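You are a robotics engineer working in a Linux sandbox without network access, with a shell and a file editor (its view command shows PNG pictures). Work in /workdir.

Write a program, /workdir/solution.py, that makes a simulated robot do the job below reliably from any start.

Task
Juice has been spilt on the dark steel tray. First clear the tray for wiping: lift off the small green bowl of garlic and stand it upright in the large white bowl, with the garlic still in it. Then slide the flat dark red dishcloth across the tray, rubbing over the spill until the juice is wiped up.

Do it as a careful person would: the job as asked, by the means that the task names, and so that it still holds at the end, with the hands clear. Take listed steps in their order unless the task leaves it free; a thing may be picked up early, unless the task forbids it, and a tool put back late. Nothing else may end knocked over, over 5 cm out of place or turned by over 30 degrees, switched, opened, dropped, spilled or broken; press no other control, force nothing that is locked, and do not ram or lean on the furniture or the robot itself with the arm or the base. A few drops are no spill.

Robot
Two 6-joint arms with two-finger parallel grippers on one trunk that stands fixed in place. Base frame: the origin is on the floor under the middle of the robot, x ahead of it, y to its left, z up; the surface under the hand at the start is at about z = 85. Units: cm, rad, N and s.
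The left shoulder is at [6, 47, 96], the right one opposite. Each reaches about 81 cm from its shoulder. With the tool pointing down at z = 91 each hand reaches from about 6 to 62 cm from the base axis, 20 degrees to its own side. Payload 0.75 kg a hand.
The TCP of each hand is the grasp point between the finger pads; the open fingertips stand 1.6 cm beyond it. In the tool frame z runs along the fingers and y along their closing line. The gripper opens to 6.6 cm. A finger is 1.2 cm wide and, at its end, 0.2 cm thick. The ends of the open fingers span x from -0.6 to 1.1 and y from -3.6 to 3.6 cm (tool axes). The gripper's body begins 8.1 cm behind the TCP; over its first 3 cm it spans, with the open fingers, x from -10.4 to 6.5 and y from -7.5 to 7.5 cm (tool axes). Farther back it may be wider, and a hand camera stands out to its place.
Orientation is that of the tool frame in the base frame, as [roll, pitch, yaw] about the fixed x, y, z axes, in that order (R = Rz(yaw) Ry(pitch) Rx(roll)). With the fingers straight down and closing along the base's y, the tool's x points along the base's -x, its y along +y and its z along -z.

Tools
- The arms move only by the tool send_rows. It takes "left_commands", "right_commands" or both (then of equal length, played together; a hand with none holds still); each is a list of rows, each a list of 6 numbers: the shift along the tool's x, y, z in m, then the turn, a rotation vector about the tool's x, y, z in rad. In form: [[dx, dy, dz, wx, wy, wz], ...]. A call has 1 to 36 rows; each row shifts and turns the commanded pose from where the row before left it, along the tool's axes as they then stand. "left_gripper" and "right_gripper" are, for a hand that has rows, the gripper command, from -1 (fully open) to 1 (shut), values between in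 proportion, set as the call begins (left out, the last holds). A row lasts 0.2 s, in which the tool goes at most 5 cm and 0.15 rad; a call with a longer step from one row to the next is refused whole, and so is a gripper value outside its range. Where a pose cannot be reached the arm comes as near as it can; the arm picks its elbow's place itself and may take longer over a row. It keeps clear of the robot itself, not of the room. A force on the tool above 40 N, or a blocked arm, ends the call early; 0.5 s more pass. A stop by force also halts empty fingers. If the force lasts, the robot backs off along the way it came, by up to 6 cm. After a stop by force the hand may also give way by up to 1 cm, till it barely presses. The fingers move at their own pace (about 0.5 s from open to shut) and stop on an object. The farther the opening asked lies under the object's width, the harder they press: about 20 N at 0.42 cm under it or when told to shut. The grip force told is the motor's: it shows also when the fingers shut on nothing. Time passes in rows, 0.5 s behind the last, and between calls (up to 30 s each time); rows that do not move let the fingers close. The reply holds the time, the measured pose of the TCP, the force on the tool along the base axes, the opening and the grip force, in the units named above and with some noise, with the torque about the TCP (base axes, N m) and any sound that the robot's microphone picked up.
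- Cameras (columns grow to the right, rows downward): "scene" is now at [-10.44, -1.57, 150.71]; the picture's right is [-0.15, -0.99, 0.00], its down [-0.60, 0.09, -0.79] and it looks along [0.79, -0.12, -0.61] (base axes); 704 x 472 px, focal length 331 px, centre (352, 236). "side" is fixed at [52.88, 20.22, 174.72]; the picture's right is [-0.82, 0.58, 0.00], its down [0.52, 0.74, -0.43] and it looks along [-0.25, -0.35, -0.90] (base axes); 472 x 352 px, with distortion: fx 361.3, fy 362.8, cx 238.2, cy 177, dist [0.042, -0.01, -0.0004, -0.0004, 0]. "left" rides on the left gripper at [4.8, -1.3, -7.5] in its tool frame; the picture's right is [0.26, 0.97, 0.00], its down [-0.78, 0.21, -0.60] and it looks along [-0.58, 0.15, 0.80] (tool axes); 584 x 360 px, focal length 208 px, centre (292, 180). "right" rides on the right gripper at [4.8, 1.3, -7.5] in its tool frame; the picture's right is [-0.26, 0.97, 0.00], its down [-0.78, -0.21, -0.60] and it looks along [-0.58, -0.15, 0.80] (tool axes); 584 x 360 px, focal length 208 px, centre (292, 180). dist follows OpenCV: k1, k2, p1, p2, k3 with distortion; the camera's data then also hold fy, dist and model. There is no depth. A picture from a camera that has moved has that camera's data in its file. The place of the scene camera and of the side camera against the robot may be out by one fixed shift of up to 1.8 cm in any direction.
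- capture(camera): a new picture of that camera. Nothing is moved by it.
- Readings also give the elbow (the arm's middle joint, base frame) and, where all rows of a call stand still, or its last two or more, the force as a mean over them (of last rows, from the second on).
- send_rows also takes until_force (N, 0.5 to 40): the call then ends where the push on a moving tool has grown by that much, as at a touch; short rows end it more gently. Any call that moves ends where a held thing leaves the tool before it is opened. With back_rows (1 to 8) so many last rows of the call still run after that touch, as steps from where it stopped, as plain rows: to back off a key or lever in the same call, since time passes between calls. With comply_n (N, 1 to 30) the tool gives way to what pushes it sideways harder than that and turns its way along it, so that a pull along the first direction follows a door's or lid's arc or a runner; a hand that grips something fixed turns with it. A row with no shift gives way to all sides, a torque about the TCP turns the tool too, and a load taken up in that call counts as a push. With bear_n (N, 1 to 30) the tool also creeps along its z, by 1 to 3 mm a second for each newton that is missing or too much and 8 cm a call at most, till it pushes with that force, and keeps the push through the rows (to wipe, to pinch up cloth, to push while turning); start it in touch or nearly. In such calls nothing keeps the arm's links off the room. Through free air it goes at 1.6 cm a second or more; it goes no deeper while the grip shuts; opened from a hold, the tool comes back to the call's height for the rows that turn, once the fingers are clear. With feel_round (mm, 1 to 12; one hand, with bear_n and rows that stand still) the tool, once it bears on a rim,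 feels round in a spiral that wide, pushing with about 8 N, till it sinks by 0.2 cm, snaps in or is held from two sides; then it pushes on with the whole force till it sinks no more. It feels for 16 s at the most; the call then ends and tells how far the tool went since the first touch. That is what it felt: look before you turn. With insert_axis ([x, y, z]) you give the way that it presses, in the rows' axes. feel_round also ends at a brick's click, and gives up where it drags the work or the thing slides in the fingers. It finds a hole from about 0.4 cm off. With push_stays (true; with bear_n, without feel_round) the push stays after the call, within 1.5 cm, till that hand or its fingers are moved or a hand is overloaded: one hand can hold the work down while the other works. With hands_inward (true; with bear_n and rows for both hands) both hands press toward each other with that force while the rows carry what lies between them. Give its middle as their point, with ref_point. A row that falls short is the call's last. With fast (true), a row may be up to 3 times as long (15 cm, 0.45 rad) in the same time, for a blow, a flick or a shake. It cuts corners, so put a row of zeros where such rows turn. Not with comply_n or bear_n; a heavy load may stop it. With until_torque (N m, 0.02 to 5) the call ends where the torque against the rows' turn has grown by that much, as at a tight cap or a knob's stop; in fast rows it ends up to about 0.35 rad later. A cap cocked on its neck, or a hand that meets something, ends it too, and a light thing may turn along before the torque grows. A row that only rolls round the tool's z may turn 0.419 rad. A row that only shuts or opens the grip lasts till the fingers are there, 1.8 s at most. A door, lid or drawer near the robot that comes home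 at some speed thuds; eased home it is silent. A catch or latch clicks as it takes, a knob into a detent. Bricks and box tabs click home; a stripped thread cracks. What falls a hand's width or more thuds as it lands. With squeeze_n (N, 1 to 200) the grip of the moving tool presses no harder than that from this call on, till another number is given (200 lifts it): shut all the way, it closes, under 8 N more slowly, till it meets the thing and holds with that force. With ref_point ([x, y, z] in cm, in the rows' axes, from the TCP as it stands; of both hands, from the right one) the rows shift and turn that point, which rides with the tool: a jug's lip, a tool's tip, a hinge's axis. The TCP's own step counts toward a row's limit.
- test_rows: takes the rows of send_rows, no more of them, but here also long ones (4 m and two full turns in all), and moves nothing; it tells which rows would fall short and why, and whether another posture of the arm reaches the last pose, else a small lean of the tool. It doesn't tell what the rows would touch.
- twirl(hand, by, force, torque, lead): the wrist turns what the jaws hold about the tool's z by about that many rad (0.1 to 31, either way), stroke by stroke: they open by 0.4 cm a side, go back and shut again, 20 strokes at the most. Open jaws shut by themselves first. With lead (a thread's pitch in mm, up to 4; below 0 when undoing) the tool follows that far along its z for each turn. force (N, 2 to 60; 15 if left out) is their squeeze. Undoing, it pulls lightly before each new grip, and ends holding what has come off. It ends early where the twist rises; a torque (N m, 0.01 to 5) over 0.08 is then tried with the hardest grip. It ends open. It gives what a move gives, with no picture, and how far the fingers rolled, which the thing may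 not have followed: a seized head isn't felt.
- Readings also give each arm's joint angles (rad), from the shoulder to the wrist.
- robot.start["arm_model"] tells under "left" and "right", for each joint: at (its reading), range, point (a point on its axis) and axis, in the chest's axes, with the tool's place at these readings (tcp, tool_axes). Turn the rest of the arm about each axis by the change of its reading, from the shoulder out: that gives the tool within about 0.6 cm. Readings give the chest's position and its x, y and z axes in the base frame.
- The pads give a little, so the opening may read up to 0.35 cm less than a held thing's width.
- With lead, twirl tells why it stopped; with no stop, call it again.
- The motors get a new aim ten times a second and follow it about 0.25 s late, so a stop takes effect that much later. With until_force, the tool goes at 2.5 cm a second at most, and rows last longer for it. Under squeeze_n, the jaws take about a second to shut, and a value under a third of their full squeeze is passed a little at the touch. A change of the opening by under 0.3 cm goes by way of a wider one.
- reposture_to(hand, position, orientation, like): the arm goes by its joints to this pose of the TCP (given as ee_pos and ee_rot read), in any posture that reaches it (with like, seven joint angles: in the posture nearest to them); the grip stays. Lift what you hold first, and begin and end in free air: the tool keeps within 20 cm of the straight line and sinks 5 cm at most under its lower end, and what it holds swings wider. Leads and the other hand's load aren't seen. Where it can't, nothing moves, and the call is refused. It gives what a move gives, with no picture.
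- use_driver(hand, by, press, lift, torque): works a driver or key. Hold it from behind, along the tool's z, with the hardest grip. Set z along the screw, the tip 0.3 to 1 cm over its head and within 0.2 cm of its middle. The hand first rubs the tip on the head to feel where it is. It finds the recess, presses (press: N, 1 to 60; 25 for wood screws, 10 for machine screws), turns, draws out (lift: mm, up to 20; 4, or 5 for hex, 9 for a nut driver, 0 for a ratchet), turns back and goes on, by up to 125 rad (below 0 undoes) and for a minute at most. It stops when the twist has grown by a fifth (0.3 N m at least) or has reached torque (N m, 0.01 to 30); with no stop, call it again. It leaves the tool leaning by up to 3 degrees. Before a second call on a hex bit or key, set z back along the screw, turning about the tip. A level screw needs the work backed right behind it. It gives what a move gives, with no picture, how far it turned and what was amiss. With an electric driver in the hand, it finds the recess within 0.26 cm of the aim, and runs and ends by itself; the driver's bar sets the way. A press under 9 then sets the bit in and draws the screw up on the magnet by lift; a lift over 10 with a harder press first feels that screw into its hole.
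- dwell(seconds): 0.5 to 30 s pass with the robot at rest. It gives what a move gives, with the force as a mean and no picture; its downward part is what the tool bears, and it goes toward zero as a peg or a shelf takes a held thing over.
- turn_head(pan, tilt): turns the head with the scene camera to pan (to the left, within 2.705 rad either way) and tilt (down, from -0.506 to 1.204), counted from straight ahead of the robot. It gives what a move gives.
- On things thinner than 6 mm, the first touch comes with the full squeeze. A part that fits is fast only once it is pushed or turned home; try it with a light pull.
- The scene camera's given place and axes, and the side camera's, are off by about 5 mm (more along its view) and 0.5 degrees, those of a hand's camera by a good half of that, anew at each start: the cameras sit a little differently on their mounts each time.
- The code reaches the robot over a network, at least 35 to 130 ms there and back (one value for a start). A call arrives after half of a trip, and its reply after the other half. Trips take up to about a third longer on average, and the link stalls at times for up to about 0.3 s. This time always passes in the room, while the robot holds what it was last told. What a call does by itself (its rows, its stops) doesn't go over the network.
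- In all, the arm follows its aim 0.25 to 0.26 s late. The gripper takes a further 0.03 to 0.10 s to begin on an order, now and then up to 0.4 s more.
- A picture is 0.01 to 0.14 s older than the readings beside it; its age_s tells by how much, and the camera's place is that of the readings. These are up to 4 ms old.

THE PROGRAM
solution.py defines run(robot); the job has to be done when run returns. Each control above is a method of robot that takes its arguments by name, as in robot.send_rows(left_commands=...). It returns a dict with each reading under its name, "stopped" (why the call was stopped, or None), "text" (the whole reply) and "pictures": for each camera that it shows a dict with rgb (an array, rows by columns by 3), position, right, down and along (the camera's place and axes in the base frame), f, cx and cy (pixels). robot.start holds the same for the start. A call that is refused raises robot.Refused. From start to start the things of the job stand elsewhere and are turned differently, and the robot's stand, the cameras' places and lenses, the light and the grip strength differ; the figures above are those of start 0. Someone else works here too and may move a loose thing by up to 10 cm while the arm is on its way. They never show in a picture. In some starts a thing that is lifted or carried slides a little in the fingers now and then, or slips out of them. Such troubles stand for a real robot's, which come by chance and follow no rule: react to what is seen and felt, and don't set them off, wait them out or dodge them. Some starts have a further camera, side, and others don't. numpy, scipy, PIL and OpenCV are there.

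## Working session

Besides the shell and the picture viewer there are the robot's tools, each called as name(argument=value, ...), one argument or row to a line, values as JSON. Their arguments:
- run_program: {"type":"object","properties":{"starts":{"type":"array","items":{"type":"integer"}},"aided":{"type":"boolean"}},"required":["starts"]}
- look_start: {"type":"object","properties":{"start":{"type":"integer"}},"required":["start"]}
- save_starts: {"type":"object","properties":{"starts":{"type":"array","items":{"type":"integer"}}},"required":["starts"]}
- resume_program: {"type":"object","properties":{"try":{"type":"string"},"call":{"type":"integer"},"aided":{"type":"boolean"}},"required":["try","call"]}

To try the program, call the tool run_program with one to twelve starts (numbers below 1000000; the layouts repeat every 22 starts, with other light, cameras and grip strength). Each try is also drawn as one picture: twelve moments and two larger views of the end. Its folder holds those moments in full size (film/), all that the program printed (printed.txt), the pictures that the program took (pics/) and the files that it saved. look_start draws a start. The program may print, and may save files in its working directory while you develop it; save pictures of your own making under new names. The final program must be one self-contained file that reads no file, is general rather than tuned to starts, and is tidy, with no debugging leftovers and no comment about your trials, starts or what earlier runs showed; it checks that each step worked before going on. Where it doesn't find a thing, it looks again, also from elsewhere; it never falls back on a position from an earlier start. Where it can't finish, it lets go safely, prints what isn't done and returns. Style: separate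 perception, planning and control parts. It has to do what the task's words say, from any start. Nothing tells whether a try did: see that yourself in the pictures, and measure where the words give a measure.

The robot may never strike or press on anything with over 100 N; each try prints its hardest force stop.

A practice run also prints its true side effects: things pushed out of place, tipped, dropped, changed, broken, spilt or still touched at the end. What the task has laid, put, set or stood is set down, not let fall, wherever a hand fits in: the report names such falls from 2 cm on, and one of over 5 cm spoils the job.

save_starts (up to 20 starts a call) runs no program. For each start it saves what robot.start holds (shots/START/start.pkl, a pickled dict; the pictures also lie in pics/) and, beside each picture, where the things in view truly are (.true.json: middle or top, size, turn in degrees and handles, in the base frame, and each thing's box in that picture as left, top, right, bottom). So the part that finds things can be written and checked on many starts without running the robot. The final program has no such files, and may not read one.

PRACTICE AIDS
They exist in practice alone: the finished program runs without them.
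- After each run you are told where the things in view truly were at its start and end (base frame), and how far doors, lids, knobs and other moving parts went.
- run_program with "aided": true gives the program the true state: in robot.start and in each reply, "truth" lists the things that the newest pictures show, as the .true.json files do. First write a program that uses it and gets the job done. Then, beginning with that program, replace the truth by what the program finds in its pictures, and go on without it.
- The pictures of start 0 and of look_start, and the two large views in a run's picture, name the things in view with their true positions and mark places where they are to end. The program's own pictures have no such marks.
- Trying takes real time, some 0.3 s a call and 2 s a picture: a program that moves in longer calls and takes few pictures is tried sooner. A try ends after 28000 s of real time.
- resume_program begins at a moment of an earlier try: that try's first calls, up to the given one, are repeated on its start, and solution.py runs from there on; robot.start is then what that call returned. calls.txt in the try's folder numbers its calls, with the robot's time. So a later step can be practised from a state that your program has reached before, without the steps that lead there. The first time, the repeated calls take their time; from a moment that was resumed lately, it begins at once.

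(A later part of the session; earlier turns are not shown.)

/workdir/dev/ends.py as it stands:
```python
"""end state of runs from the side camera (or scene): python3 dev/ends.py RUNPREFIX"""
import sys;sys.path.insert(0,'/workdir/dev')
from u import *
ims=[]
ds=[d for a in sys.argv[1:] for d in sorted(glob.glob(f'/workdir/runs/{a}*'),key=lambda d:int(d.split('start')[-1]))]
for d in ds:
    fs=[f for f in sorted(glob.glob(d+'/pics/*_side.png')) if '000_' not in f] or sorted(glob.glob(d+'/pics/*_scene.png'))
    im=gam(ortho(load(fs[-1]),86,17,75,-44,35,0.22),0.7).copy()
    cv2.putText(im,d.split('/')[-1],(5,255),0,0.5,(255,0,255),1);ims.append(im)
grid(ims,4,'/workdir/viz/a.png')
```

run_program(
  starts=[1012,1013,1014,1015,1016,1017,1018,1019,1020,1021,1022,1023],
)

```text
start 1012: the program ran to its end; ended at 153 s after 78 calls; force stops 0; side effects: none; picture: runs/023_start1012/film.png
truly, at the start (base frame, cm): green bowl middle [56.5, 5.1, 88.0], turned -90.0 degrees; mince bowl top [41.4, -28.7, 85.7], turned 10.0 degrees; dark red dishcloth middle [41.7, 1.8, 86.0], its own corners [[35.6, 8.3, 85.7], [35.5, -4.2, 85.7], [36.0, -4.5, 86.3], [35.9, 8.0, 86.3]], 52% lying open; crescent key middle [31.8, 72.4, 117.3], slid to -0.0 (shut 0.0, open 0.3); round middle key middle [33.1, 73.1, 117.3], slid to -0.0 (shut 0.0, open 0.3); pulse key middle [34.4, 73.8, 117.3], slid to -0.0 (shut 0.0, open 0.3); teal chopper motor middle [31.2, 72.1, 108.3], turned -152.0 degrees; teal chopper lid middle [33.1, 73.1, 99.2], turned -66.0 degrees; steel chopper bowl middle [33.1, 73.1, 91.6], turned -66.0 degrees; white chopper spindle middle [33.1, 73.1, 93.1], turned -90.0 degrees; large white bowl middle [41.4, -28.7, 89.3], turned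 10.0 degrees; cooker less key middle [35.3, 42.8, 91.0], slid to -0.0 (shut 0.0, open 0.2); cooker more key middle [35.3, 39.7, 91.0], slid to -0.0 (shut 0.0, open 0.2); steel stock pot middle [55.5, 47.4, 100.5], turned -90.0 degrees; cooker power key middle [35.3, 36.4, 91.0], slid to -0.0 (shut 0.0, open 0.2); black induction cooker middle [50.7, 47.3, 88.0], turned -90.0 degrees
truly, at the end (base frame, cm): green bowl middle [43.4, -28.4, 88.3], turned -106.0 degrees; mince bowl top [41.4, -28.7, 85.7], turned 10.0 degrees; dark red dishcloth middle [42.4, 3.0, 85.9], its own corners [[36.6, 9.7, 85.7], [36.0, -2.8, 85.7], [36.5, -3.1, 86.3], [36.9, 9.4, 86.3]], 54% lying open; cooker more key middle [35.3, 39.7, 91.0], slid to -0.0 (shut 0.0, open 0.2); cooker power key middle [35.3, 36.4, 91.0], slid to -0.0 (shut 0.0, open 0.2); cooker less key middle [35.3, 42.8, 91.0], slid to -0.0 (shut 0.0, open 0.2); brown bowl middle [29.5, -50.5, 87.6], turned -90.0 degrees; large white bowl middle [41.4, -28.7, 89.3], turned 10.0 degrees; crescent key middle [31.8, 72.4, 117.3], slid to -0.0 (shut 0.0, open 0.3); round middle key middle [33.1, 73.1, 117.3], slid to -0.0 (shut 0.0, open 0.3); teal chopper motor middle [31.2, 72.1, 108.3], turned -152.0 degrees; pulse key middle [34.4, 73.8, 117.3], slid to -0.0 (shut 0.0, open 0.3); steel stock pot middle [55.5, 47.4, 100.5], turned -90.0 degrees; teal chopper lid middle [33.1, 73.1, 99.2], turned -66.0 degrees; soup spoon middle [36.0, -62.0, 85.9], turned -2.0 degrees; black induction cooker middle [50.7, 47.3, 88.0], turned -90.0 degrees
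truly, parts that move: crescent key slides from 0 (shut) to 3 (open) mm: -0 at the start, -0 to -0 on the way, -0 at the end; round middle key slides from 0 (shut) to 3 (open) mm: -0 at the start, -0 to -0 on the way, -0 at the end; pulse key slides from 0 (shut) to 3 (open) mm: -0 at the start, -0 to -0 on the way, -0 at the end; cooker less key slides from 0 (shut) to 2 (open) mm: -0 at the start, -0 to -0 on the way, -0 at the end; cooker more key slides from 0 (shut) to 2 (open) mm: -0 at the start, -0 to -0 on the way, -0 at the end; cooker power key slides from 0 (shut) to 2 (open) mm: -0 at the start, -0 to -0 on the way, -0 at the end; top right drawer unit drawer slides from 0 (shut) to 495 (open) mm: 0 at the start, 0 to 0 on the way, 0 at the end; top left drawer unit drawer slides from 0 (shut) to 495 (open) mm: 0 at the start, 0 to 0 on the way, 0 at the end
The green bowl stands in the white one and the tray is wiped.

start 1013: the program ran to its end; ended at 158 s after 80 calls; force stops 0; side effects: none; picture: runs/023_start1013/film.png
truly, at the start (base frame, cm): green bowl middle [56.5, 5.1, 88.0], turned -90.0 degrees; mince bowl top [49.5, -24.6, 85.7], turned -61.0 degrees; dark red dishcloth middle [41.7, 1.8, 86.0], its own corners [[35.6, 8.2, 85.7], [35.5, -4.2, 85.7], [36.0, -4.5, 86.3], [35.9, 8.0, 86.3]], 52% lying open; crescent key middle [31.8, 72.4, 117.3], slid to -0.0 (shut 0.0, open 0.3); round middle key middle [33.1, 73.1, 117.3], slid to -0.0 (shut 0.0, open 0.3); pulse key middle [34.4, 73.8, 117.3], slid to -0.0 (shut 0.0, open 0.3); teal chopper motor middle [31.2, 72.1, 108.3], turned -152.0 degrees; teal chopper lid middle [33.1, 73.1, 99.2], turned -66.0 degrees; steel chopper bowl middle [33.1,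 73.1, 91.6], turned -66.0 degrees; white chopper spindle middle [33.1, 73.1, 93.1], turned -90.0 degrees; large white bowl middle [49.5, -24.6, 89.3], turned -61.0 degrees; cooker less key middle [35.3, 42.8, 91.0], slid to -0.0 (shut 0.0, open 0.2); cooker more key middle [35.3, 39.7, 91.0], slid to -0.0 (shut 0.0, open 0.2); steel stock pot middle [55.5, 47.4, 100.5], turned -90.0 degrees; dark steel tray middle [50.5, 13.1, 85.8], turned -90.0 degrees; cooker power key middle [35.3, 36.4, 91.0], slid to -0.0 (shut 0.0, open 0.2)
truly, at the end (base frame, cm): green bowl middle [51.0, -23.6, 88.3], turned -106.0 degrees; mince bowl top [49.5, -24.6, 85.7], turned -61.0 degrees; dark red dishcloth middle [43.1, 2.4, 85.9], its own corners [[37.1, 8.9, 85.7], [36.9, -3.6, 85.7], [37.5, -3.8, 86.3], [37.3, 8.5, 86.3]], 52% lying open; cooker more key middle [35.3, 39.7, 91.0], slid to -0.0 (shut 0.0, open 0.2); cooker power key middle [35.3, 36.4, 91.0], slid to -0.0 (shut 0.0, open 0.2); cooker less key middle [35.3, 42.8, 91.0], slid to -0.0 (shut 0.0, open 0.2); brown bowl middle [29.5, -50.5, 87.6], turned -90.0 degrees; teal chopper motor middle [31.2, 72.1, 108.3], turned -152.0 degrees; steel stock pot middle [55.5, 47.4, 100.5], turned -90.0 degrees; teal chopper lid middle [33.1, 73.1, 99.2], turned -66.0 degrees; soup spoon middle [36.0, -62.0, 85.9], turned -2.0 degrees; black induction cooker middle [50.7, 47.3, 88.0], turned -90.0 degrees; large white bowl middle [49.5, -24.6, 89.3], turned -61.0 degrees; steel chopper bowl middle [33.1, 73.1, 91.6], turned -66.0 degrees; white chopper spindle middle [33.1, 73.1, 93.1], turned -90.0 degrees; chopper cord middle [57.8, 22.8, 95.5]
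truly, parts that move: crescent key slides from 0 (shut) to 3 (open) mm: -0 at the start, -0 to -0 on the way, -0 at the end; round middle key slides from 0 (shut) to 3 (open) mm: -0 at the start, -0 to -0 on the way, -0 at the end; pulse key slides from 0 (shut) to 3 (open) mm: -0 at the start, -0 to -0 on the way, -0 at the end; cooker less key slides from 0 (shut) to 2 (open) mm: -0 at the start, -0 to -0 on the way, -0 at the end; cooker more key slides from 0 (shut) to 2 (open) mm: -0 at the start, -0 to -0 on the way, -0 at the end; cooker power key slides from 0 (shut) to 2 (open) mm: -0 at the start, -0 to -0 on the way, -0 at the end; top right drawer unit drawer slides from 0 (shut) to 495 (open) mm: 0 at the start, 0 to 0 on the way, 0 at the end; left middle cupboard door turns from 0 (shut) to 108 (open) degrees: 0 at the start, 0 to 0 on the way, 0 at the end
The green bowl stands in the white one and the tray is wiped.

start 1014: the program ran to its end; ended at 155 s after 80 calls; force stops 0; side effects: none; picture: runs/023_start1014/film.png
truly, at the start (base frame, cm): green bowl middle [56.5, 5.1, 88.0], turned -90.0 degrees; mince bowl top [28.4, -28.3, 85.7], turned 98.0 degrees; dark red dishcloth middle [41.7, 1.8, 86.0], its own corners [[35.6, 8.2, 85.7], [35.5, -4.2, 85.7], [36.0, -4.5, 86.3], [35.9, 8.0, 86.3]], 52% lying open; large white bowl middle [28.4, -28.3, 89.3], turned 98.0 degrees; cooker power key middle [35.3, 36.4, 91.0], slid to -0.0 (shut 0.0, open 0.2); dark steel tray middle [50.5, 13.1, 85.8], turned -90.0 degrees; cooker more key middle [35.3, 39.7, 91.0], slid to -0.0 (shut 0.0, open 0.2); chopper cord middle [57.8, 22.8, 95.5]; cooker less key middle [35.3, 42.8, 91.0], slid to -0.0 (shut 0.0, open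 0.2); brown bowl middle [29.5, -50.5, 87.6], turned -90.0 degrees
truly, at the end (base frame, cm): green bowl middle [29.3, -27.0, 88.3], turned -97.0 degrees; mince bowl top [28.4, -28.3, 85.7], turned 98.0 degrees; dark red dishcloth middle [43.0, 3.2, 85.9], its own corners [[37.0, 9.7, 85.7], [36.8, -2.8, 85.7], [37.4, -3.1, 86.3], [37.2, 9.3, 86.3]], 54% lying open; cooker more key middle [35.3, 39.7, 91.0], slid to -0.0 (shut 0.0, open 0.2); cooker less key middle [35.3, 42.8, 91.0], slid to -0.0 (shut 0.0, open 0.2); cooker power key middle [35.3, 36.4, 91.0], slid to -0.0 (shut 0.0, open 0.2); large white bowl middle [28.4, -28.3, 89.3], turned 98.0 degrees; brown bowl middle [29.5, -50.5, 87.6], turned -90.0 degrees; teal chopper motor middle [31.2, 72.1, 108.3], turned -152.0 degrees; steel stock pot middle [55.5, 47.4, 100.5], turned -90.0 degrees; teal chopper lid middle [33.1, 73.1, 99.2], turned -66.0 degrees; black induction cooker middle [50.7, 47.3, 88.0], turned -90.0 degrees; soup spoon middle [36.0, -62.0, 85.9], turned -2.0 degrees; steel chopper bowl middle [33.1, 73.1, 91.6], turned -66.0 degrees; white chopper spindle middle [33.1, 73.1, 93.1], turned -90.0 degrees; chopper cord middle [57.8, 22.8, 95.5]
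truly, parts that move: cooker power key slides from 0 (shut) to 2 (open) mm: -0 at the start, -0 to -0 on the way, -0 at the end; cooker more key slides from 0 (shut) to 2 (open) mm: -0 at the start, -0 to -0 on the way, -0 at the end; cooker less key slides from 0 (shut) to 2 (open) mm: -0 at the start, -0 to -0 on the way, -0 at the end; top right drawer unit drawer slides from 0 (shut) to 495 (open) mm: 0 at the start, 0 to 0 on the way, 0 at the end; left middle cupboard door turns from 0 (shut) to 108 (open) degrees: 0 at the start, 0 to 0 on the way, 0 at the end; top left drawer unit drawer slides from 0 (shut) to 495 (open) mm: 0 at the start, 0 to 0 on the way, 0 at the end
The green bowl stands in the white one and the tray is wiped.

start 1015: the program ran to its end; ended at 208 s after 127 calls; force stops 0; side effects: none; picture: runs/023_start1015/film.png
truly, at the start (base frame, cm): green bowl middle [56.5, 0.1, 88.0], turned -90.0 degrees; mince bowl top [49.3, -30.3, 85.7], turned -80.0 degrees; dark red dishcloth middle [41.7, -3.2, 86.0], its own corners [[35.6, 3.2, 85.7], [35.5, -9.2, 85.7], [36.0, -9.5, 86.3], [35.9, 3.0, 86.3]], 52% lying open; cooker power key middle [35.3, 31.4, 91.0], slid to -0.0 (shut 0.0, open 0.2); cooker more key middle [35.3, 34.7, 91.0], slid to -0.0 (shut 0.0, open 0.2); dark steel tray middle [50.5, 8.1, 85.8], turned -90.0 degrees; chopper cord middle [57.8, 17.8, 95.5]; cooker less key middle [35.3, 37.8, 91.0], slid to -0.0 (shut 0.0, open 0.2); large white bowl middle [49.3, -30.3, 89.3], turned -80.0 degrees; steel stock pot middle [55.5, 42.4, 100.5], turned -90.0 degrees; black induction cooker middle [50.7, 42.3, 88.0], turned -90.0 degrees
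truly, at the end (base frame, cm): green bowl middle [51.1, -29.9, 88.3], turned -122.0 degrees; mince bowl top [49.3, -30.3, 85.7], turned -80.0 degrees; dark red dishcloth middle [43.0, -2.3, 85.9], its own corners [[37.0, 4.2, 85.7], [36.7, -8.3, 85.7], [37.3, -8.5, 86.3], [37.3, 3.9, 86.3]], 54% lying open; cooker less key middle [35.3, 37.8, 91.0], slid to -0.0 (shut 0.0, open 0.2); cooker more key middle [35.3, 34.7, 91.0], slid to -0.0 (shut 0.0, open 0.2); cooker power key middle [35.3, 31.4, 91.0], slid to -0.0 (shut 0.0, open 0.2); teal chopper motor middle [31.2, 67.1, 108.3], turned -152.0 degrees; brown bowl middle [29.5, -55.5, 87.6], turned -90.0 degrees; teal chopper lid middle [33.1, 68.1, 99.2], turned -66.0 degrees; steel stock pot middle [55.5, 42.4, 100.5], turned -90.0 degrees; steel chopper bowl middle [33.1, 68.1, 91.6], turned -66.0 degrees; white chopper spindle middle [33.1, 68.1, 93.1], turned -90.0 degrees; large white bowl middle [49.3, -30.3, 89.3], turned -80.0 degrees; black induction cooker middle [50.7, 42.3, 88.0], turned -90.0 degrees; soup spoon middle [36.0, -67.0, 85.9], turned -2.0 degrees
truly, parts that move: cooker power key slides from 0 (shut) to 2 (open) mm: -0 at the start, -0 to -0 on the way, -0 at the end; cooker more key slides from 0 (shut) to 2 (open) mm: -0 at the start, -0 to -0 on the way, -0 at the end; cooker less key slides from 0 (shut) to 2 (open) mm: -0 at the start, -0 to -0 on the way, -0 at the end; top right drawer unit drawer slides from 0 (shut) to 495 (open) mm: 0 at the start, 0 to 0 on the way, 0 at the end
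Looking afresh: the green bowl has slid in the fingers.
Looking afresh: the right arm's move ended early (stopped in row 9 (right hand): the held thing left the tool; the commanded pose is now the measured one).
The green bowl stands in the white one and the tray is wiped.

start 1016: the program ran to its end; ended at 157 s after 80 calls; force stops 0; side effects: none; picture: runs/023_start1016/film.png
truly, at the start (base frame, cm): green bowl middle [56.5, 5.1, 88.0], turned -90.0 degrees; mince bowl top [47.5, -29.7, 85.7], turned -102.0 degrees; dark red dishcloth middle [41.7, 1.8, 86.0], its own corners [[35.6, 8.2, 85.7], [35.5, -4.2, 85.7], [36.0, -4.5, 86.3], [35.9, 8.0, 86.3]], 52% lying open; cooker power key middle [35.3, 36.4, 91.0], slid to -0.0 (shut 0.0, open 0.2); cooker more key middle [35.3, 39.7, 91.0], slid to -0.0 (shut 0.0, open 0.2); chopper cord middle [57.8, 22.8, 95.5]; dark steel tray middle [50.5, 13.1, 85.8], turned -90.0 degrees; cooker less key middle [35.3, 42.8, 91.0], slid to -0.0 (shut 0.0, open 0.2); large white bowl middle [47.5, -29.7, 89.3], turned -102.0 degrees; steel stock pot middle [55.5, 47.4, 100.5], turned -90.0 degrees; black induction cooker middle [50.7, 47.3, 88.0], turned -90.0 degrees
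truly, at the end (base frame, cm): green bowl middle [48.0, -28.0, 88.3], turned -111.0 degrees; mince bowl top [47.5, -29.7, 85.7], turned -102.0 degrees; dark red dishcloth middle [43.2, 3.4, 85.9], its own corners [[37.1, 9.8, 85.7], [37.0, -2.7, 85.7], [37.6, -2.9, 86.3], [37.4, 9.5, 86.3]], 53% lying open; cooker more key middle [35.3, 39.7, 91.0], slid to -0.0 (shut 0.0, open 0.2); cooker less key middle [35.3, 42.8, 91.0], slid to -0.0 (shut 0.0, open 0.2); cooker power key middle [35.3, 36.4, 91.0], slid to -0.0 (shut 0.0, open 0.2); brown bowl middle [29.5, -50.5, 87.6], turned -90.0 degrees; teal chopper motor middle [31.2, 72.1, 108.3], turned -152.0 degrees; large white bowl middle [47.5, -29.7, 89.3], turned -102.0 degrees; teal chopper lid middle [33.1, 73.1, 99.2], turned -66.0 degrees; steel stock pot middle [55.5, 47.4, 100.5], turned -90.0 degrees; soup spoon middle [36.0, -62.0, 85.9], turned -2.0 degrees; black induction cooker middle [50.7, 47.3, 88.0], turned -90.0 degrees; steel chopper bowl middle [33.1, 73.1, 91.6], turned -66.0 degrees; white chopper spindle middle [33.1, 73.1, 93.1], turned -90.0 degrees; wooden spatula middle [37.0, -71.5, 85.6], turned 2.0 degrees
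truly, parts that move: cooker power key slides from 0 (shut) to 2 (open) mm: -0 at the start, -0 to -0 on the way, -0 at the end; cooker more key slides from 0 (shut) to 2 (open) mm: -0 at the start, -0 to -0 on the way, -0 at the end; cooker less key slides from 0 (shut) to 2 (open) mm: -0 at the start, -0 to -0 on the way, -0 at the end; crescent key slides from 0 (shut) to 3 (open) mm: -0 at the start, -0 to -0 on the way, -0 at the end; round middle key slides from 0 (shut) to 3 (open) mm: -0 at the start, -0 to -0 on the way, -0 at the end; pulse key slides from 0 (shut) to 3 (open) mm: -0 at the start, -0 to -0 on the way, -0 at the end; top right drawer unit drawer slides from 0 (shut) to 495 (open) mm: 0 at the start, 0 to 0 on the way, 0 at the end; top left drawer unit drawer slides from 0 (shut) to 495 (open) mm: 0 at the start, 0 to 0 on the way, 0 at the end
The green bowl stands in the white one and the tray is wiped.

start 1017: the program ran to its end; ended at 156 s after 80 calls; force stops 0; side effects: none; picture: runs/023_start1017/film.png
truly, at the start (base frame, cm): green bowl middle [56.5, 5.1, 88.0], turned -90.0 degrees; mince bowl top [46.1, -29.6, 85.7], turned -72.0 degrees; dark red dishcloth middle [41.7, 1.8, 86.0], its own corners [[35.6, 8.3, 85.7], [35.5, -4.2, 85.7], [36.0, -4.5, 86.3], [35.9, 8.0, 86.3]], 52% lying open; large white bowl middle [46.1, -29.6, 89.3], turned -72.0 degrees; cooker power key middle [35.3, 36.4, 91.0], slid to -0.0 (shut 0.0, open 0.2); cooker more key middle [35.3, 39.7, 91.0], slid to -0.0 (shut 0.0, open 0.2); dark steel tray middle [50.5, 13.1, 85.8], turned -90.0 degrees; chopper cord middle [57.8, 22.8, 95.5]; cooker less key middle [35.3, 42.8, 91.0], slid to -0.0 (shut 0.0, open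 0.2); brown bowl middle [29.5, -50.5, 87.6], turned -90.0 degrees
truly, at the end (base frame, cm): green bowl middle [46.3, -28.4, 88.3], turned -114.0 degrees; mince bowl top [46.1, -29.6, 85.7], turned -72.0 degrees; dark red dishcloth middle [42.7, 2.4, 85.9], its own corners [[36.7, 8.9, 85.7], [36.4, -3.6, 85.7], [37.0, -3.9, 86.3], [37.0, 8.6, 86.3]], 53% lying open; cooker more key middle [35.3, 39.7, 91.0], slid to -0.0 (shut 0.0, open 0.2); cooker less key middle [35.3, 42.8, 91.0], slid to -0.0 (shut 0.0, open 0.2); cooker power key middle [35.3, 36.4, 91.0], slid to -0.0 (shut 0.0, open 0.2); brown bowl middle [29.5, -50.5, 87.6], turned -90.0 degrees; large white bowl middle [46.1, -29.6, 89.3], turned -72.0 degrees; teal chopper lid middle [33.1, 73.1, 99.2], turned -66.0 degrees; steel stock pot middle [55.5, 47.4, 100.5], turned -90.0 degrees; soup spoon middle [36.0, -62.0, 85.9], turned -2.0 degrees; black induction cooker middle [50.7, 47.3, 88.0], turned -90.0 degrees; steel chopper bowl middle [33.1, 73.1, 91.6], turned -66.0 degrees; chopper cord middle [57.8, 22.8, 95.5]
truly, parts that move: cooker power key slides from 0 (shut) to 2 (open) mm: -0 at the start, -0 to -0 on the way, -0 at the end; cooker more key slides from 0 (shut) to 2 (open) mm: -0 at the start, -0 to -0 on the way, -0 at the end; cooker less key slides from 0 (shut) to 2 (open) mm: -0 at the start, -0 to -0 on the way, -0 at the end; top right drawer unit drawer slides from 0 (shut) to 495 (open) mm: 0 at the start, 0 to 0 on the way, 0 at the end; second right drawer unit drawer slides from 0 (shut) to 495 (open) mm: 0 at the start, 0 to 0 on the way, 0 at the end
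The green bowl stands in the white one and the tray is wiped.

start 1018: the program ran to its end; ended at 188 s after 105 calls; force stops 0; side effects: none; picture: runs/023_start1018/film.png
truly, at the start (base frame, cm): green bowl middle [56.5, 5.1, 88.0], turned -90.0 degrees; mince bowl top [43.1, -26.7, 85.7], turned 172.0 degrees; dark red dishcloth middle [41.7, 1.8, 86.0], its own corners [[35.6, 8.3, 85.7], [35.5, -4.2, 85.7], [36.0, -4.5, 86.3], [35.9, 8.0, 86.3]], 52% lying open; large white bowl middle [43.1, -26.7, 89.3], turned 172.0 degrees; cooker power key middle [35.3, 36.4, 91.0], slid to -0.0 (shut 0.0, open 0.2); chopper cord middle [57.8, 22.8, 95.5]; cooker more key middle [35.3, 39.7, 91.0], slid to -0.0 (shut 0.0, open 0.2); dark steel tray middle [50.5, 13.1, 85.8], turned -90.0 degrees; cooker less key middle [35.3, 42.8, 91.0], slid to -0.0 (shut 0.0, open 0.2); steel stock pot middle [55.5, 47.4, 100.5], turned -90.0 degrees; brown bowl middle [29.5, -50.5, 87.6], turned -90.0 degrees; black induction cooker middle [50.7, 47.3, 88.0], turned -90.0 degrees
truly, at the end (base frame, cm): green bowl middle [43.0, -25.5, 88.3], turned -115.0 degrees; mince bowl top [42.8, -26.8, 85.7], turned 172.0 degrees; dark red dishcloth middle [44.2, 6.1, 86.0], its own corners [[36.3, 9.9, 85.7], [40.6, -1.6, 85.7], [41.2, -1.7, 86.3], [36.6, 9.5, 86.3]], 54% lying open; cooker more key middle [35.3, 39.7, 91.0], slid to -0.0 (shut 0.0, open 0.2); cooker less key middle [35.3, 42.8, 91.0], slid to -0.0 (shut 0.0, open 0.2); cooker power key middle [35.3, 36.4, 91.0], slid to -0.0 (shut 0.0, open 0.2); brown bowl middle [29.5, -50.5, 87.6], turned -90.0 degrees; large white bowl middle [42.8, -26.8, 89.3], turned 172.0 degrees; steel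 stock pot middle [55.5, 47.4, 100.5], turned -90.0 degrees; teal chopper lid middle [33.1, 73.1, 99.2], turned -66.0 degrees; black induction cooker middle [50.7, 47.3, 88.0], turned -90.0 degrees; soup spoon middle [36.0, -62.0, 85.9], turned -2.0 degrees; steel chopper bowl middle [33.1, 73.1, 91.6], turned -66.0 degrees; chopper cord middle [57.8, 22.8, 95.5]
truly, parts that move: cooker power key slides from 0 (shut) to 2 (open) mm: -0 at the start, -0 to -0 on the way, -0 at the end; cooker more key slides from 0 (shut) to 2 (open) mm: -0 at the start, -0 to -0 on the way, -0 at the end; cooker less key slides from 0 (shut) to 2 (open) mm: -0 at the start, -0 to -0 on the way, -0 at the end; top right drawer unit drawer slides from 0 (shut) to 495 (open) mm: 0 at the start, 0 to 0 on the way, 0 at the end; left middle cupboard door turns from 0 (shut) to 108 (open) degrees: 0 at the start, 0 to 0 on the way, 0 at the end
Looking afresh: the green bowl has slid in the fingers.
The green bowl stands in the white one and the tray is wiped.

start 1019: the program ran to its end; ended at 163 s after 80 calls; force stops 0; side effects: none; picture: runs/023_start1019/film.png
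truly, at the start (base frame, cm): green bowl middle [56.5, 5.1, 88.0], turned -90.0 degrees; mince bowl top [36.3, -25.3, 85.7], turned 176.0 degrees; dark red dishcloth middle [41.7, 1.8, 86.0], its own corners [[35.6, 8.2, 85.7], [35.5, -4.2, 85.7], [36.0, -4.5, 86.3], [35.9, 8.0, 86.3]], 52% lying open; crescent key middle [31.8, 72.4, 117.3], slid to -0.0 (shut 0.0, open 0.3); round middle key middle [33.1, 73.1, 117.3], slid to -0.0 (shut 0.0, open 0.3); pulse key middle [34.4, 73.8, 117.3], slid to -0.0 (shut 0.0, open 0.3); teal chopper motor middle [31.2, 72.1, 108.3], turned -152.0 degrees; teal chopper lid middle [33.1, 73.1, 99.2], turned -66.0 degrees; large white bowl middle [36.3, -25.3, 89.3], turned 176.0 degrees; steel chopper bowl middle [33.1, 73.1, 91.6], turned -66.0 degrees; white chopper spindle middle [33.1, 73.1, 93.1], turned -90.0 degrees; cooker less key middle [35.3, 42.8, 91.0], slid to -0.0 (shut 0.0, open 0.2); cooker more key middle [35.3, 39.7, 91.0], slid to -0.0 (shut 0.0, open 0.2); steel stock pot middle [55.5, 47.4, 100.5], turned -90.0 degrees; cooker power key middle [35.3, 36.4, 91.0], slid to -0.0 (shut 0.0, open 0.2); dark steel tray middle [50.5, 13.1, 85.8], turned -90.0 degrees
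truly, at the end (base frame, cm): green bowl middle [37.2, -24.8, 88.3], turned -97.0 degrees; mince bowl top [36.3, -25.3, 85.7], turned 176.0 degrees; dark red dishcloth middle [43.4, 3.9, 85.9], its own corners [[37.4, 10.4, 85.7], [37.1, -2.0, 85.7], [37.6, -2.3, 86.3], [37.7, 10.1, 86.3]], 54% lying open; cooker more key middle [35.3, 39.7, 91.0], slid to -0.0 (shut 0.0, open 0.2); cooker power key middle [35.3, 36.4, 91.0], slid to -0.0 (shut 0.0, open 0.2); cooker less key middle [35.3, 42.8, 91.0], slid to -0.0 (shut 0.0, open 0.2); brown bowl middle [29.5, -50.5, 87.6], turned -90.0 degrees; large white bowl middle [36.3, -25.3, 89.3], turned 176.0 degrees; crescent key middle [31.8, 72.4, 117.3], slid to -0.0 (shut 0.0, open 0.3); round middle key middle [33.1, 73.1, 117.3], slid to -0.0 (shut 0.0, open 0.3); teal chopper motor middle [31.2, 72.1, 108.3], turned -152.0 degrees; pulse key middle [34.4, 73.8, 117.3], slid to -0.0 (shut 0.0, open 0.3); steel stock pot middle [55.5, 47.4, 100.5], turned -90.0 degrees; teal chopper lid middle [33.1, 73.1, 99.2], turned -66.0 degrees; soup spoon middle [36.0, -62.0, 85.9], turned -2.0 degrees; black induction cooker middle [50.7, 47.3, 88.0], turned -90.0 degrees
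truly, parts that move: crescent key slides from 0 (shut) to 3 (open) mm: -0 at the start, -0 to -0 on the way, -0 at the end; round middle key slides from 0 (shut) to 3 (open) mm: -0 at the start, -0 to -0 on the way, -0 at the end; pulse key slides from 0 (shut) to 3 (open) mm: -0 at the start, -0 to -0 on the way, -0 at the end; cooker less key slides from 0 (shut) to 2 (open) mm: -0 at the start, -0 to -0 on the way, -0 at the end; cooker more key slides from 0 (shut) to 2 (open) mm: -0 at the start, -0 to -0 on the way, -0 at the end; cooker power key slides from 0 (shut) to 2 (open) mm: -0 at the start, -0 to -0 on the way, -0 at the end; top right drawer unit drawer slides from 0 (shut) to 495 (open) mm: 0 at the start, 0 to 0 on the way, 0 at the end; top left drawer unit drawer slides from 0 (shut) to 495 (open) mm: 0 at the start, 0 to 0 on the way, 0 at the end
The green bowl stands in the white one and the tray is wiped.

start 1020: the program ran to its end; ended at 199 s after 110 calls; force stops 0; side effects: none; picture: runs/023_start1020/film.png
truly, at the start (base frame, cm): green bowl middle [61.5, 5.1, 88.0], turned -90.0 degrees; mince bowl top [47.8, -28.1, 85.7], turned 113.0 degrees; dark red dishcloth middle [46.7, 1.8, 86.0], its own corners [[40.6, 8.2, 85.7], [40.5, -4.2, 85.7], [41.0, -4.5, 86.3], [40.9, 8.0, 86.3]], 52% lying open; large white bowl middle [47.8, -28.1, 89.3], turned 113.0 degrees; cooker power key middle [40.3, 36.4, 91.0], slid to -0.0 (shut 0.0, open 0.2); cooker more key middle [40.3, 39.7, 91.0], slid to -0.0 (shut 0.0, open 0.2); dark steel tray middle [55.5, 13.1, 85.8], turned -90.0 degrees; chopper cord middle [62.8, 22.8, 95.5]; brown bowl middle [34.5, -50.5, 87.6], turned -90.0 degrees
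truly, at the end (base frame, cm): green bowl middle [48.7, -27.9, 88.3], turned -106.0 degrees; mince bowl top [47.8, -28.1, 85.7], turned 113.0 degrees; dark red dishcloth middle [48.0, 2.5, 85.9], its own corners [[42.1, 9.1, 85.7], [41.7, -3.4, 85.7], [42.2, -3.6, 86.3], [42.3, 8.8, 86.3]], 54% lying open; cooker more key middle [40.3, 39.7, 91.0], slid to -0.0 (shut 0.0, open 0.2); cooker less key middle [40.3, 42.8, 91.0], slid to -0.0 (shut 0.0, open 0.2); cooker power key middle [40.3, 36.4, 91.0], slid to -0.0 (shut 0.0, open 0.2); brown bowl middle [34.5, -50.5, 87.6], turned -90.0 degrees; teal chopper motor middle [36.2, 72.1, 108.3], turned -152.0 degrees; large white bowl middle [47.8, -28.1, 89.3], turned 113.0 degrees; teal chopper lid middle [38.1, 73.1, 99.2], turned -66.0 degrees; steel stock pot middle [60.5, 47.4, 100.5], turned -90.0 degrees; soup spoon middle [41.0, -62.0, 85.9], turned -2.0 degrees; steel chopper bowl middle [38.1, 73.1, 91.6], turned -66.0 degrees; black induction cooker middle [55.7, 47.3, 88.0], turned -90.0 degrees
truly, parts that move: cooker power key slides from 0 (shut) to 2 (open) mm: -0 at the start, -0 to -0 on the way, -0 at the end; cooker more key slides from 0 (shut) to 2 (open) mm: -0 at the start, -0 to -0 on the way, -0 at the end; crescent key slides from 0 (shut) to 3 (open) mm: -0 at the start, -0 to -0 on the way, -0 at the end; round middle key slides from 0 (shut) to 3 (open) mm: -0 at the start, -0 to -0 on the way, -0 at the end; pulse key slides from 0 (shut) to 3 (open) mm: -0 at the start, -0 to -0 on the way, -0 at the end; cooker less key slides from 0 (shut) to 2 (open) mm: -0 at the start, -0 to -0 on the way, -0 at the end; top right drawer unit drawer slides from 0 (shut) to 495 (open) mm: 0 at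 the start, 0 to 0 on the way, 0 at the end; second right drawer unit drawer slides from 0 (shut) to 495 (open) mm: 0 at the start, 0 to 0 on the way, 0 at the end
The green bowl stands in the white one and the tray is wiped.

start 1021: the program ran to its end; ended at 183 s after 102 calls; force stops 0; side effects: none; picture: runs/023_start1021/film.png
truly, at the start (base frame, cm): green bowl middle [56.5, 5.1, 88.0], turned -90.0 degrees; mince bowl top [46.5, -26.5, 85.7], turned -29.0 degrees; dark red dishcloth middle [41.7, 1.8, 86.0], its own corners [[35.6, 8.2, 85.7], [35.5, -4.2, 85.7], [36.0, -4.5, 86.3], [35.9, 8.0, 86.3]], 52% lying open; large white bowl middle [46.5, -26.5, 89.3], turned -29.0 degrees; cooker power key middle [35.3, 36.4, 91.0], slid to -0.0 (shut 0.0, open 0.2); cooker more key middle [35.3, 39.7, 91.0], slid to -0.0 (shut 0.0, open 0.2); dark steel tray middle [50.5, 13.1, 85.8], turned -90.0 degrees; chopper cord middle [57.8, 22.8, 95.5]; cooker less key middle [35.3, 42.8, 91.0], slid to -0.0 (shut 0.0, open 0.2); brown bowl middle [29.5, -50.5, 87.6], turned -90.0 degrees
truly, at the end (base frame, cm): green bowl middle [47.3, -25.7, 88.3], turned -111.0 degrees; mince bowl top [46.5, -26.5, 85.7], turned -29.0 degrees; dark red dishcloth middle [43.1, 2.3, 85.9], its own corners [[37.1, 8.8, 85.7], [36.8, -3.7, 85.7], [37.3, -3.9, 86.3], [37.4, 8.5, 86.3]], 53% lying open; cooker more key middle [35.3, 39.7, 91.0], slid to -0.0 (shut 0.0, open 0.2); cooker less key middle [35.3, 42.8, 91.0], slid to -0.0 (shut 0.0, open 0.2); cooker power key middle [35.3, 36.4, 91.0], slid to -0.0 (shut 0.0, open 0.2); brown bowl middle [29.5, -50.5, 87.6], turned -90.0 degrees; steel stock pot middle [55.5, 47.4, 100.5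], turned -90.0 degrees; teal chopper lid middle [33.1, 73.1, 99.2], turned -66.0 degrees; large white bowl middle [46.5, -26.5, 89.3], turned -29.0 degrees; black induction cooker middle [50.7, 47.3, 88.0], turned -90.0 degrees; soup spoon middle [36.0, -62.0, 85.9], turned -2.0 degrees; steel chopper bowl middle [33.1, 73.1, 91.6], turned -66.0 degrees; chopper cord middle [57.8, 22.8, 95.5]
truly, parts that move: cooker power key slides from 0 (shut) to 2 (open) mm: -0 at the start, -0 to -0 on the way, -0 at the end; cooker more key slides from 0 (shut) to 2 (open) mm: -0 at the start, -0 to -0 on the way, -0 at the end; cooker less key slides from 0 (shut) to 2 (open) mm: -0 at the start, -0 to -0 on the way, -0 at the end; top right drawer unit drawer slides from 0 (shut) to 495 (open) mm: 0 at the start, 0 to 0 on the way, 0 at the end; second right drawer unit drawer slides from 0 (shut) to 495 (open) mm: 0 at the start, 0 to 0 on the way, 0 at the end; left middle cupboard door turns from 0 (shut) to 108 (open) degrees: 0 at the start, 0 to 0 on the way, 0 at the end; top left drawer unit drawer slides from 0 (shut) to 495 (open) mm: 0 at the start, 0 to 0 on the way, 0 at the end
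Looking afresh: the green bowl has left the fingers.
The green bowl stands in the white one and the tray is wiped.

start 1022: the program ran to its end; ended at 194 s after 109 calls; force stops 0; side effects: none; picture: runs/023_start1022/film.png
truly, at the start (base frame, cm): green bowl middle [56.5, 5.1, 88.0], turned -90.0 degrees; mince bowl top [49.3, -19.9, 85.7], turned -175.0 degrees; dark red dishcloth middle [41.7, 1.8, 86.0], its own corners [[35.6, 8.2, 85.7], [35.5, -4.2, 85.7], [36.0, -4.5, 86.3], [35.9, 8.0, 86.3]], 52% lying open; cooker power key middle [35.3, 36.4, 91.0], slid to -0.0 (shut 0.0, open 0.2); large white bowl middle [49.3, -19.9, 89.3], turned -175.0 degrees; cooker more key middle [35.3, 39.7, 91.0], slid to -0.0 (shut 0.0, open 0.2); chopper cord middle [57.8, 22.8, 95.5]; dark steel tray middle [50.5, 13.1, 85.8], turned -90.0 degrees; cooker less key middle [35.3, 42.8, 91.0], slid to -0.0 (shut 0.0, open 0.2); steel stock pot middle [55.5, 47.4, 100.5], turned -90.0 degrees; black induction cooker middle [50.7, 47.3, 88.0], turned -90.0 degrees
truly, at the end (base frame, cm): green bowl middle [50.3, -19.1, 88.3], turned -84.0 degrees; mince bowl top [49.3, -19.9, 85.7], turned -175.0 degrees; dark red dishcloth middle [43.1, 3.3, 85.9], its own corners [[37.1, 9.8, 85.7], [36.8, -2.6, 85.7], [37.3, -2.9, 86.3], [37.4, 9.5, 86.3]], 54% lying open; cooker more key middle [35.3, 39.7, 91.0], slid to -0.0 (shut 0.0, open 0.2); cooker power key middle [35.3, 36.4, 91.0], slid to -0.0 (shut 0.0, open 0.2); cooker less key middle [35.3, 42.8, 91.0], slid to -0.0 (shut 0.0, open 0.2); brown bowl middle [29.5, -50.5, 87.6], turned -90.0 degrees; steel stock pot middle [55.5, 47.4, 100.5], turned -90.0 degrees; teal chopper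 lid middle [33.1, 73.1, 99.2], turned -66.0 degrees; soup spoon middle [36.0, -62.0, 85.9], turned -2.0 degrees; black induction cooker middle [50.7, 47.3, 88.0], turned -90.0 degrees; steel chopper bowl middle [33.1, 73.1, 91.6], turned -66.0 degrees; large white bowl middle [49.3, -19.9, 89.3], turned -175.0 degrees; chopper cord middle [57.8, 22.8, 95.5]
truly, parts that move: cooker power key slides from 0 (shut) to 2 (open) mm: -0 at the start, -0 to -0 on the way, -0 at the end; cooker more key slides from 0 (shut) to 2 (open) mm: -0 at the start, -0 to -0 on the way, -0 at the end; cooker less key slides from 0 (shut) to 2 (open) mm: -0 at the start, -0 to -0 on the way, -0 at the end; crescent key slides from 0 (shut) to 3 (open) mm: -0 at the start, -0 to -0 on the way, -0 at the end; round middle key slides from 0 (shut) to 3 (open) mm: -0 at the start, -0 to -0 on the way, -0 at the end; pulse key slides from 0 (shut) to 3 (open) mm: -0 at the start, -0 to -0 on the way, -0 at the end; top right drawer unit drawer slides from 0 (shut) to 495 (open) mm: 0 at the start, 0 to 0 on the way, 0 at the end; top left drawer unit drawer slides from 0 (shut) to 495 (open) mm: 0 at the start, 0 to 0 on the way, 0 at the end
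The green bowl stands in the white one and the tray is wiped.

start 1023: the program ran to its end; ended at 200 s after 109 calls; force stops 0; side effects: none; picture: runs/023_start1023/film.png
truly, at the start (base frame, cm): green bowl middle [61.5, 5.1, 88.0], turned -90.0 degrees; mince bowl top [54.1, -26.6, 85.7], turned -156.0 degrees; dark red dishcloth middle [46.7, 1.8, 86.0], its own corners [[40.6, 8.2, 85.7], [40.5, -4.2, 85.7], [41.0, -4.5, 86.3], [40.9, 8.0, 86.3]], 52% lying open; cooker power key middle [40.3, 36.4, 91.0], slid to -0.0 (shut 0.0, open 0.2); cooker more key middle [40.3, 39.7, 91.0], slid to -0.0 (shut 0.0, open 0.2); large white bowl middle [54.1, -26.6, 89.3], turned -156.0 degrees; dark steel tray middle [55.5, 13.1, 85.8], turned -90.0 degrees; cooker less key middle [40.3, 42.8, 91.0], slid to -0.0 (shut 0.0, open 0.2); chopper cord middle [62.8, 22.8, 95.5]
truly, at the end (base frame, cm): green bowl middle [55.0, -26.3, 88.3], turned -104.0 degrees; mince bowl top [54.1, -26.6, 85.7], turned -156.0 degrees; dark red dishcloth middle [48.4, 2.0, 85.9], its own corners [[42.3, 8.5, 85.7], [42.2, -4.0, 85.7], [42.8, -4.2, 86.3], [42.6, 8.1, 86.3]], 55% lying open; cooker more key middle [40.3, 39.7, 91.0], slid to -0.0 (shut 0.0, open 0.2); cooker less key middle [40.3, 42.8, 91.0], slid to -0.0 (shut 0.0, open 0.2); cooker power key middle [40.3, 36.4, 91.0], slid to -0.0 (shut 0.0, open 0.2); brown bowl middle [34.5, -50.5, 87.6], turned -90.0 degrees; teal chopper lid middle [38.1, 73.1, 99.2], turned -66.0 degrees; soup spoon middle [41.0, -62.0, 85.9], turned -2.0 degrees; steel stock pot middle [60.5, 47.4, 100.5], turned -90.0 degrees; black induction cooker middle [55.7, 47.3, 88.0], turned -90.0 degrees;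 steel chopper bowl middle [38.1, 73.1, 91.6], turned -66.0 degrees; large white bowl middle [54.1, -26.6, 89.3], turned -156.0 degrees
truly, parts that move: cooker power key slides from 0 (shut) to 2 (open) mm: -0 at the start, -0 to -0 on the way, -0 at the end; cooker more key slides from 0 (shut) to 2 (open) mm: -0 at the start, -0 to -0 on the way, -0 at the end; cooker less key slides from 0 (shut) to 2 (open) mm: -0 at the start, -0 to -0 on the way, -0 at the end; top right drawer unit drawer slides from 0 (shut) to 495 (open) mm: 0 at the start, 0 to 0 on the way, 0 at the end; second right drawer unit drawer slides from 0 (shut) to 495 (open) mm: 0 at the start, 0 to 0 on the way, 0 at the end; left middle cupboard door turns from 0 (shut) to 108 (open) degrees: 0 at the start, 0 to 0 on the way, 0 at the end; top left drawer unit drawer slides from 0 (shut) to 495 (open) mm: 0 at the start, 0 to 0 on the way, 0 at the end
The green bowl stands in the white one and the tray is wiped.
```

```bash
cd /workdir && md5sum solution.py dev/final_v2.py && wc -l solution.py && ls && python3 dev/ends.py 023 && ls -la viz/a.png
```

```text
b2899e8fbb0480ed8f8aca8ee3931450  solution.py
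b2899e8fbb0480ed8f8aca8ee3931450  dev/final_v2.py
1089 solution.py
__pycache__
dev
pics
runs
shots
solution.py
start0
viz
-rw-r--r-- 1 agent agent 1648452 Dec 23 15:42 viz/a.png
```

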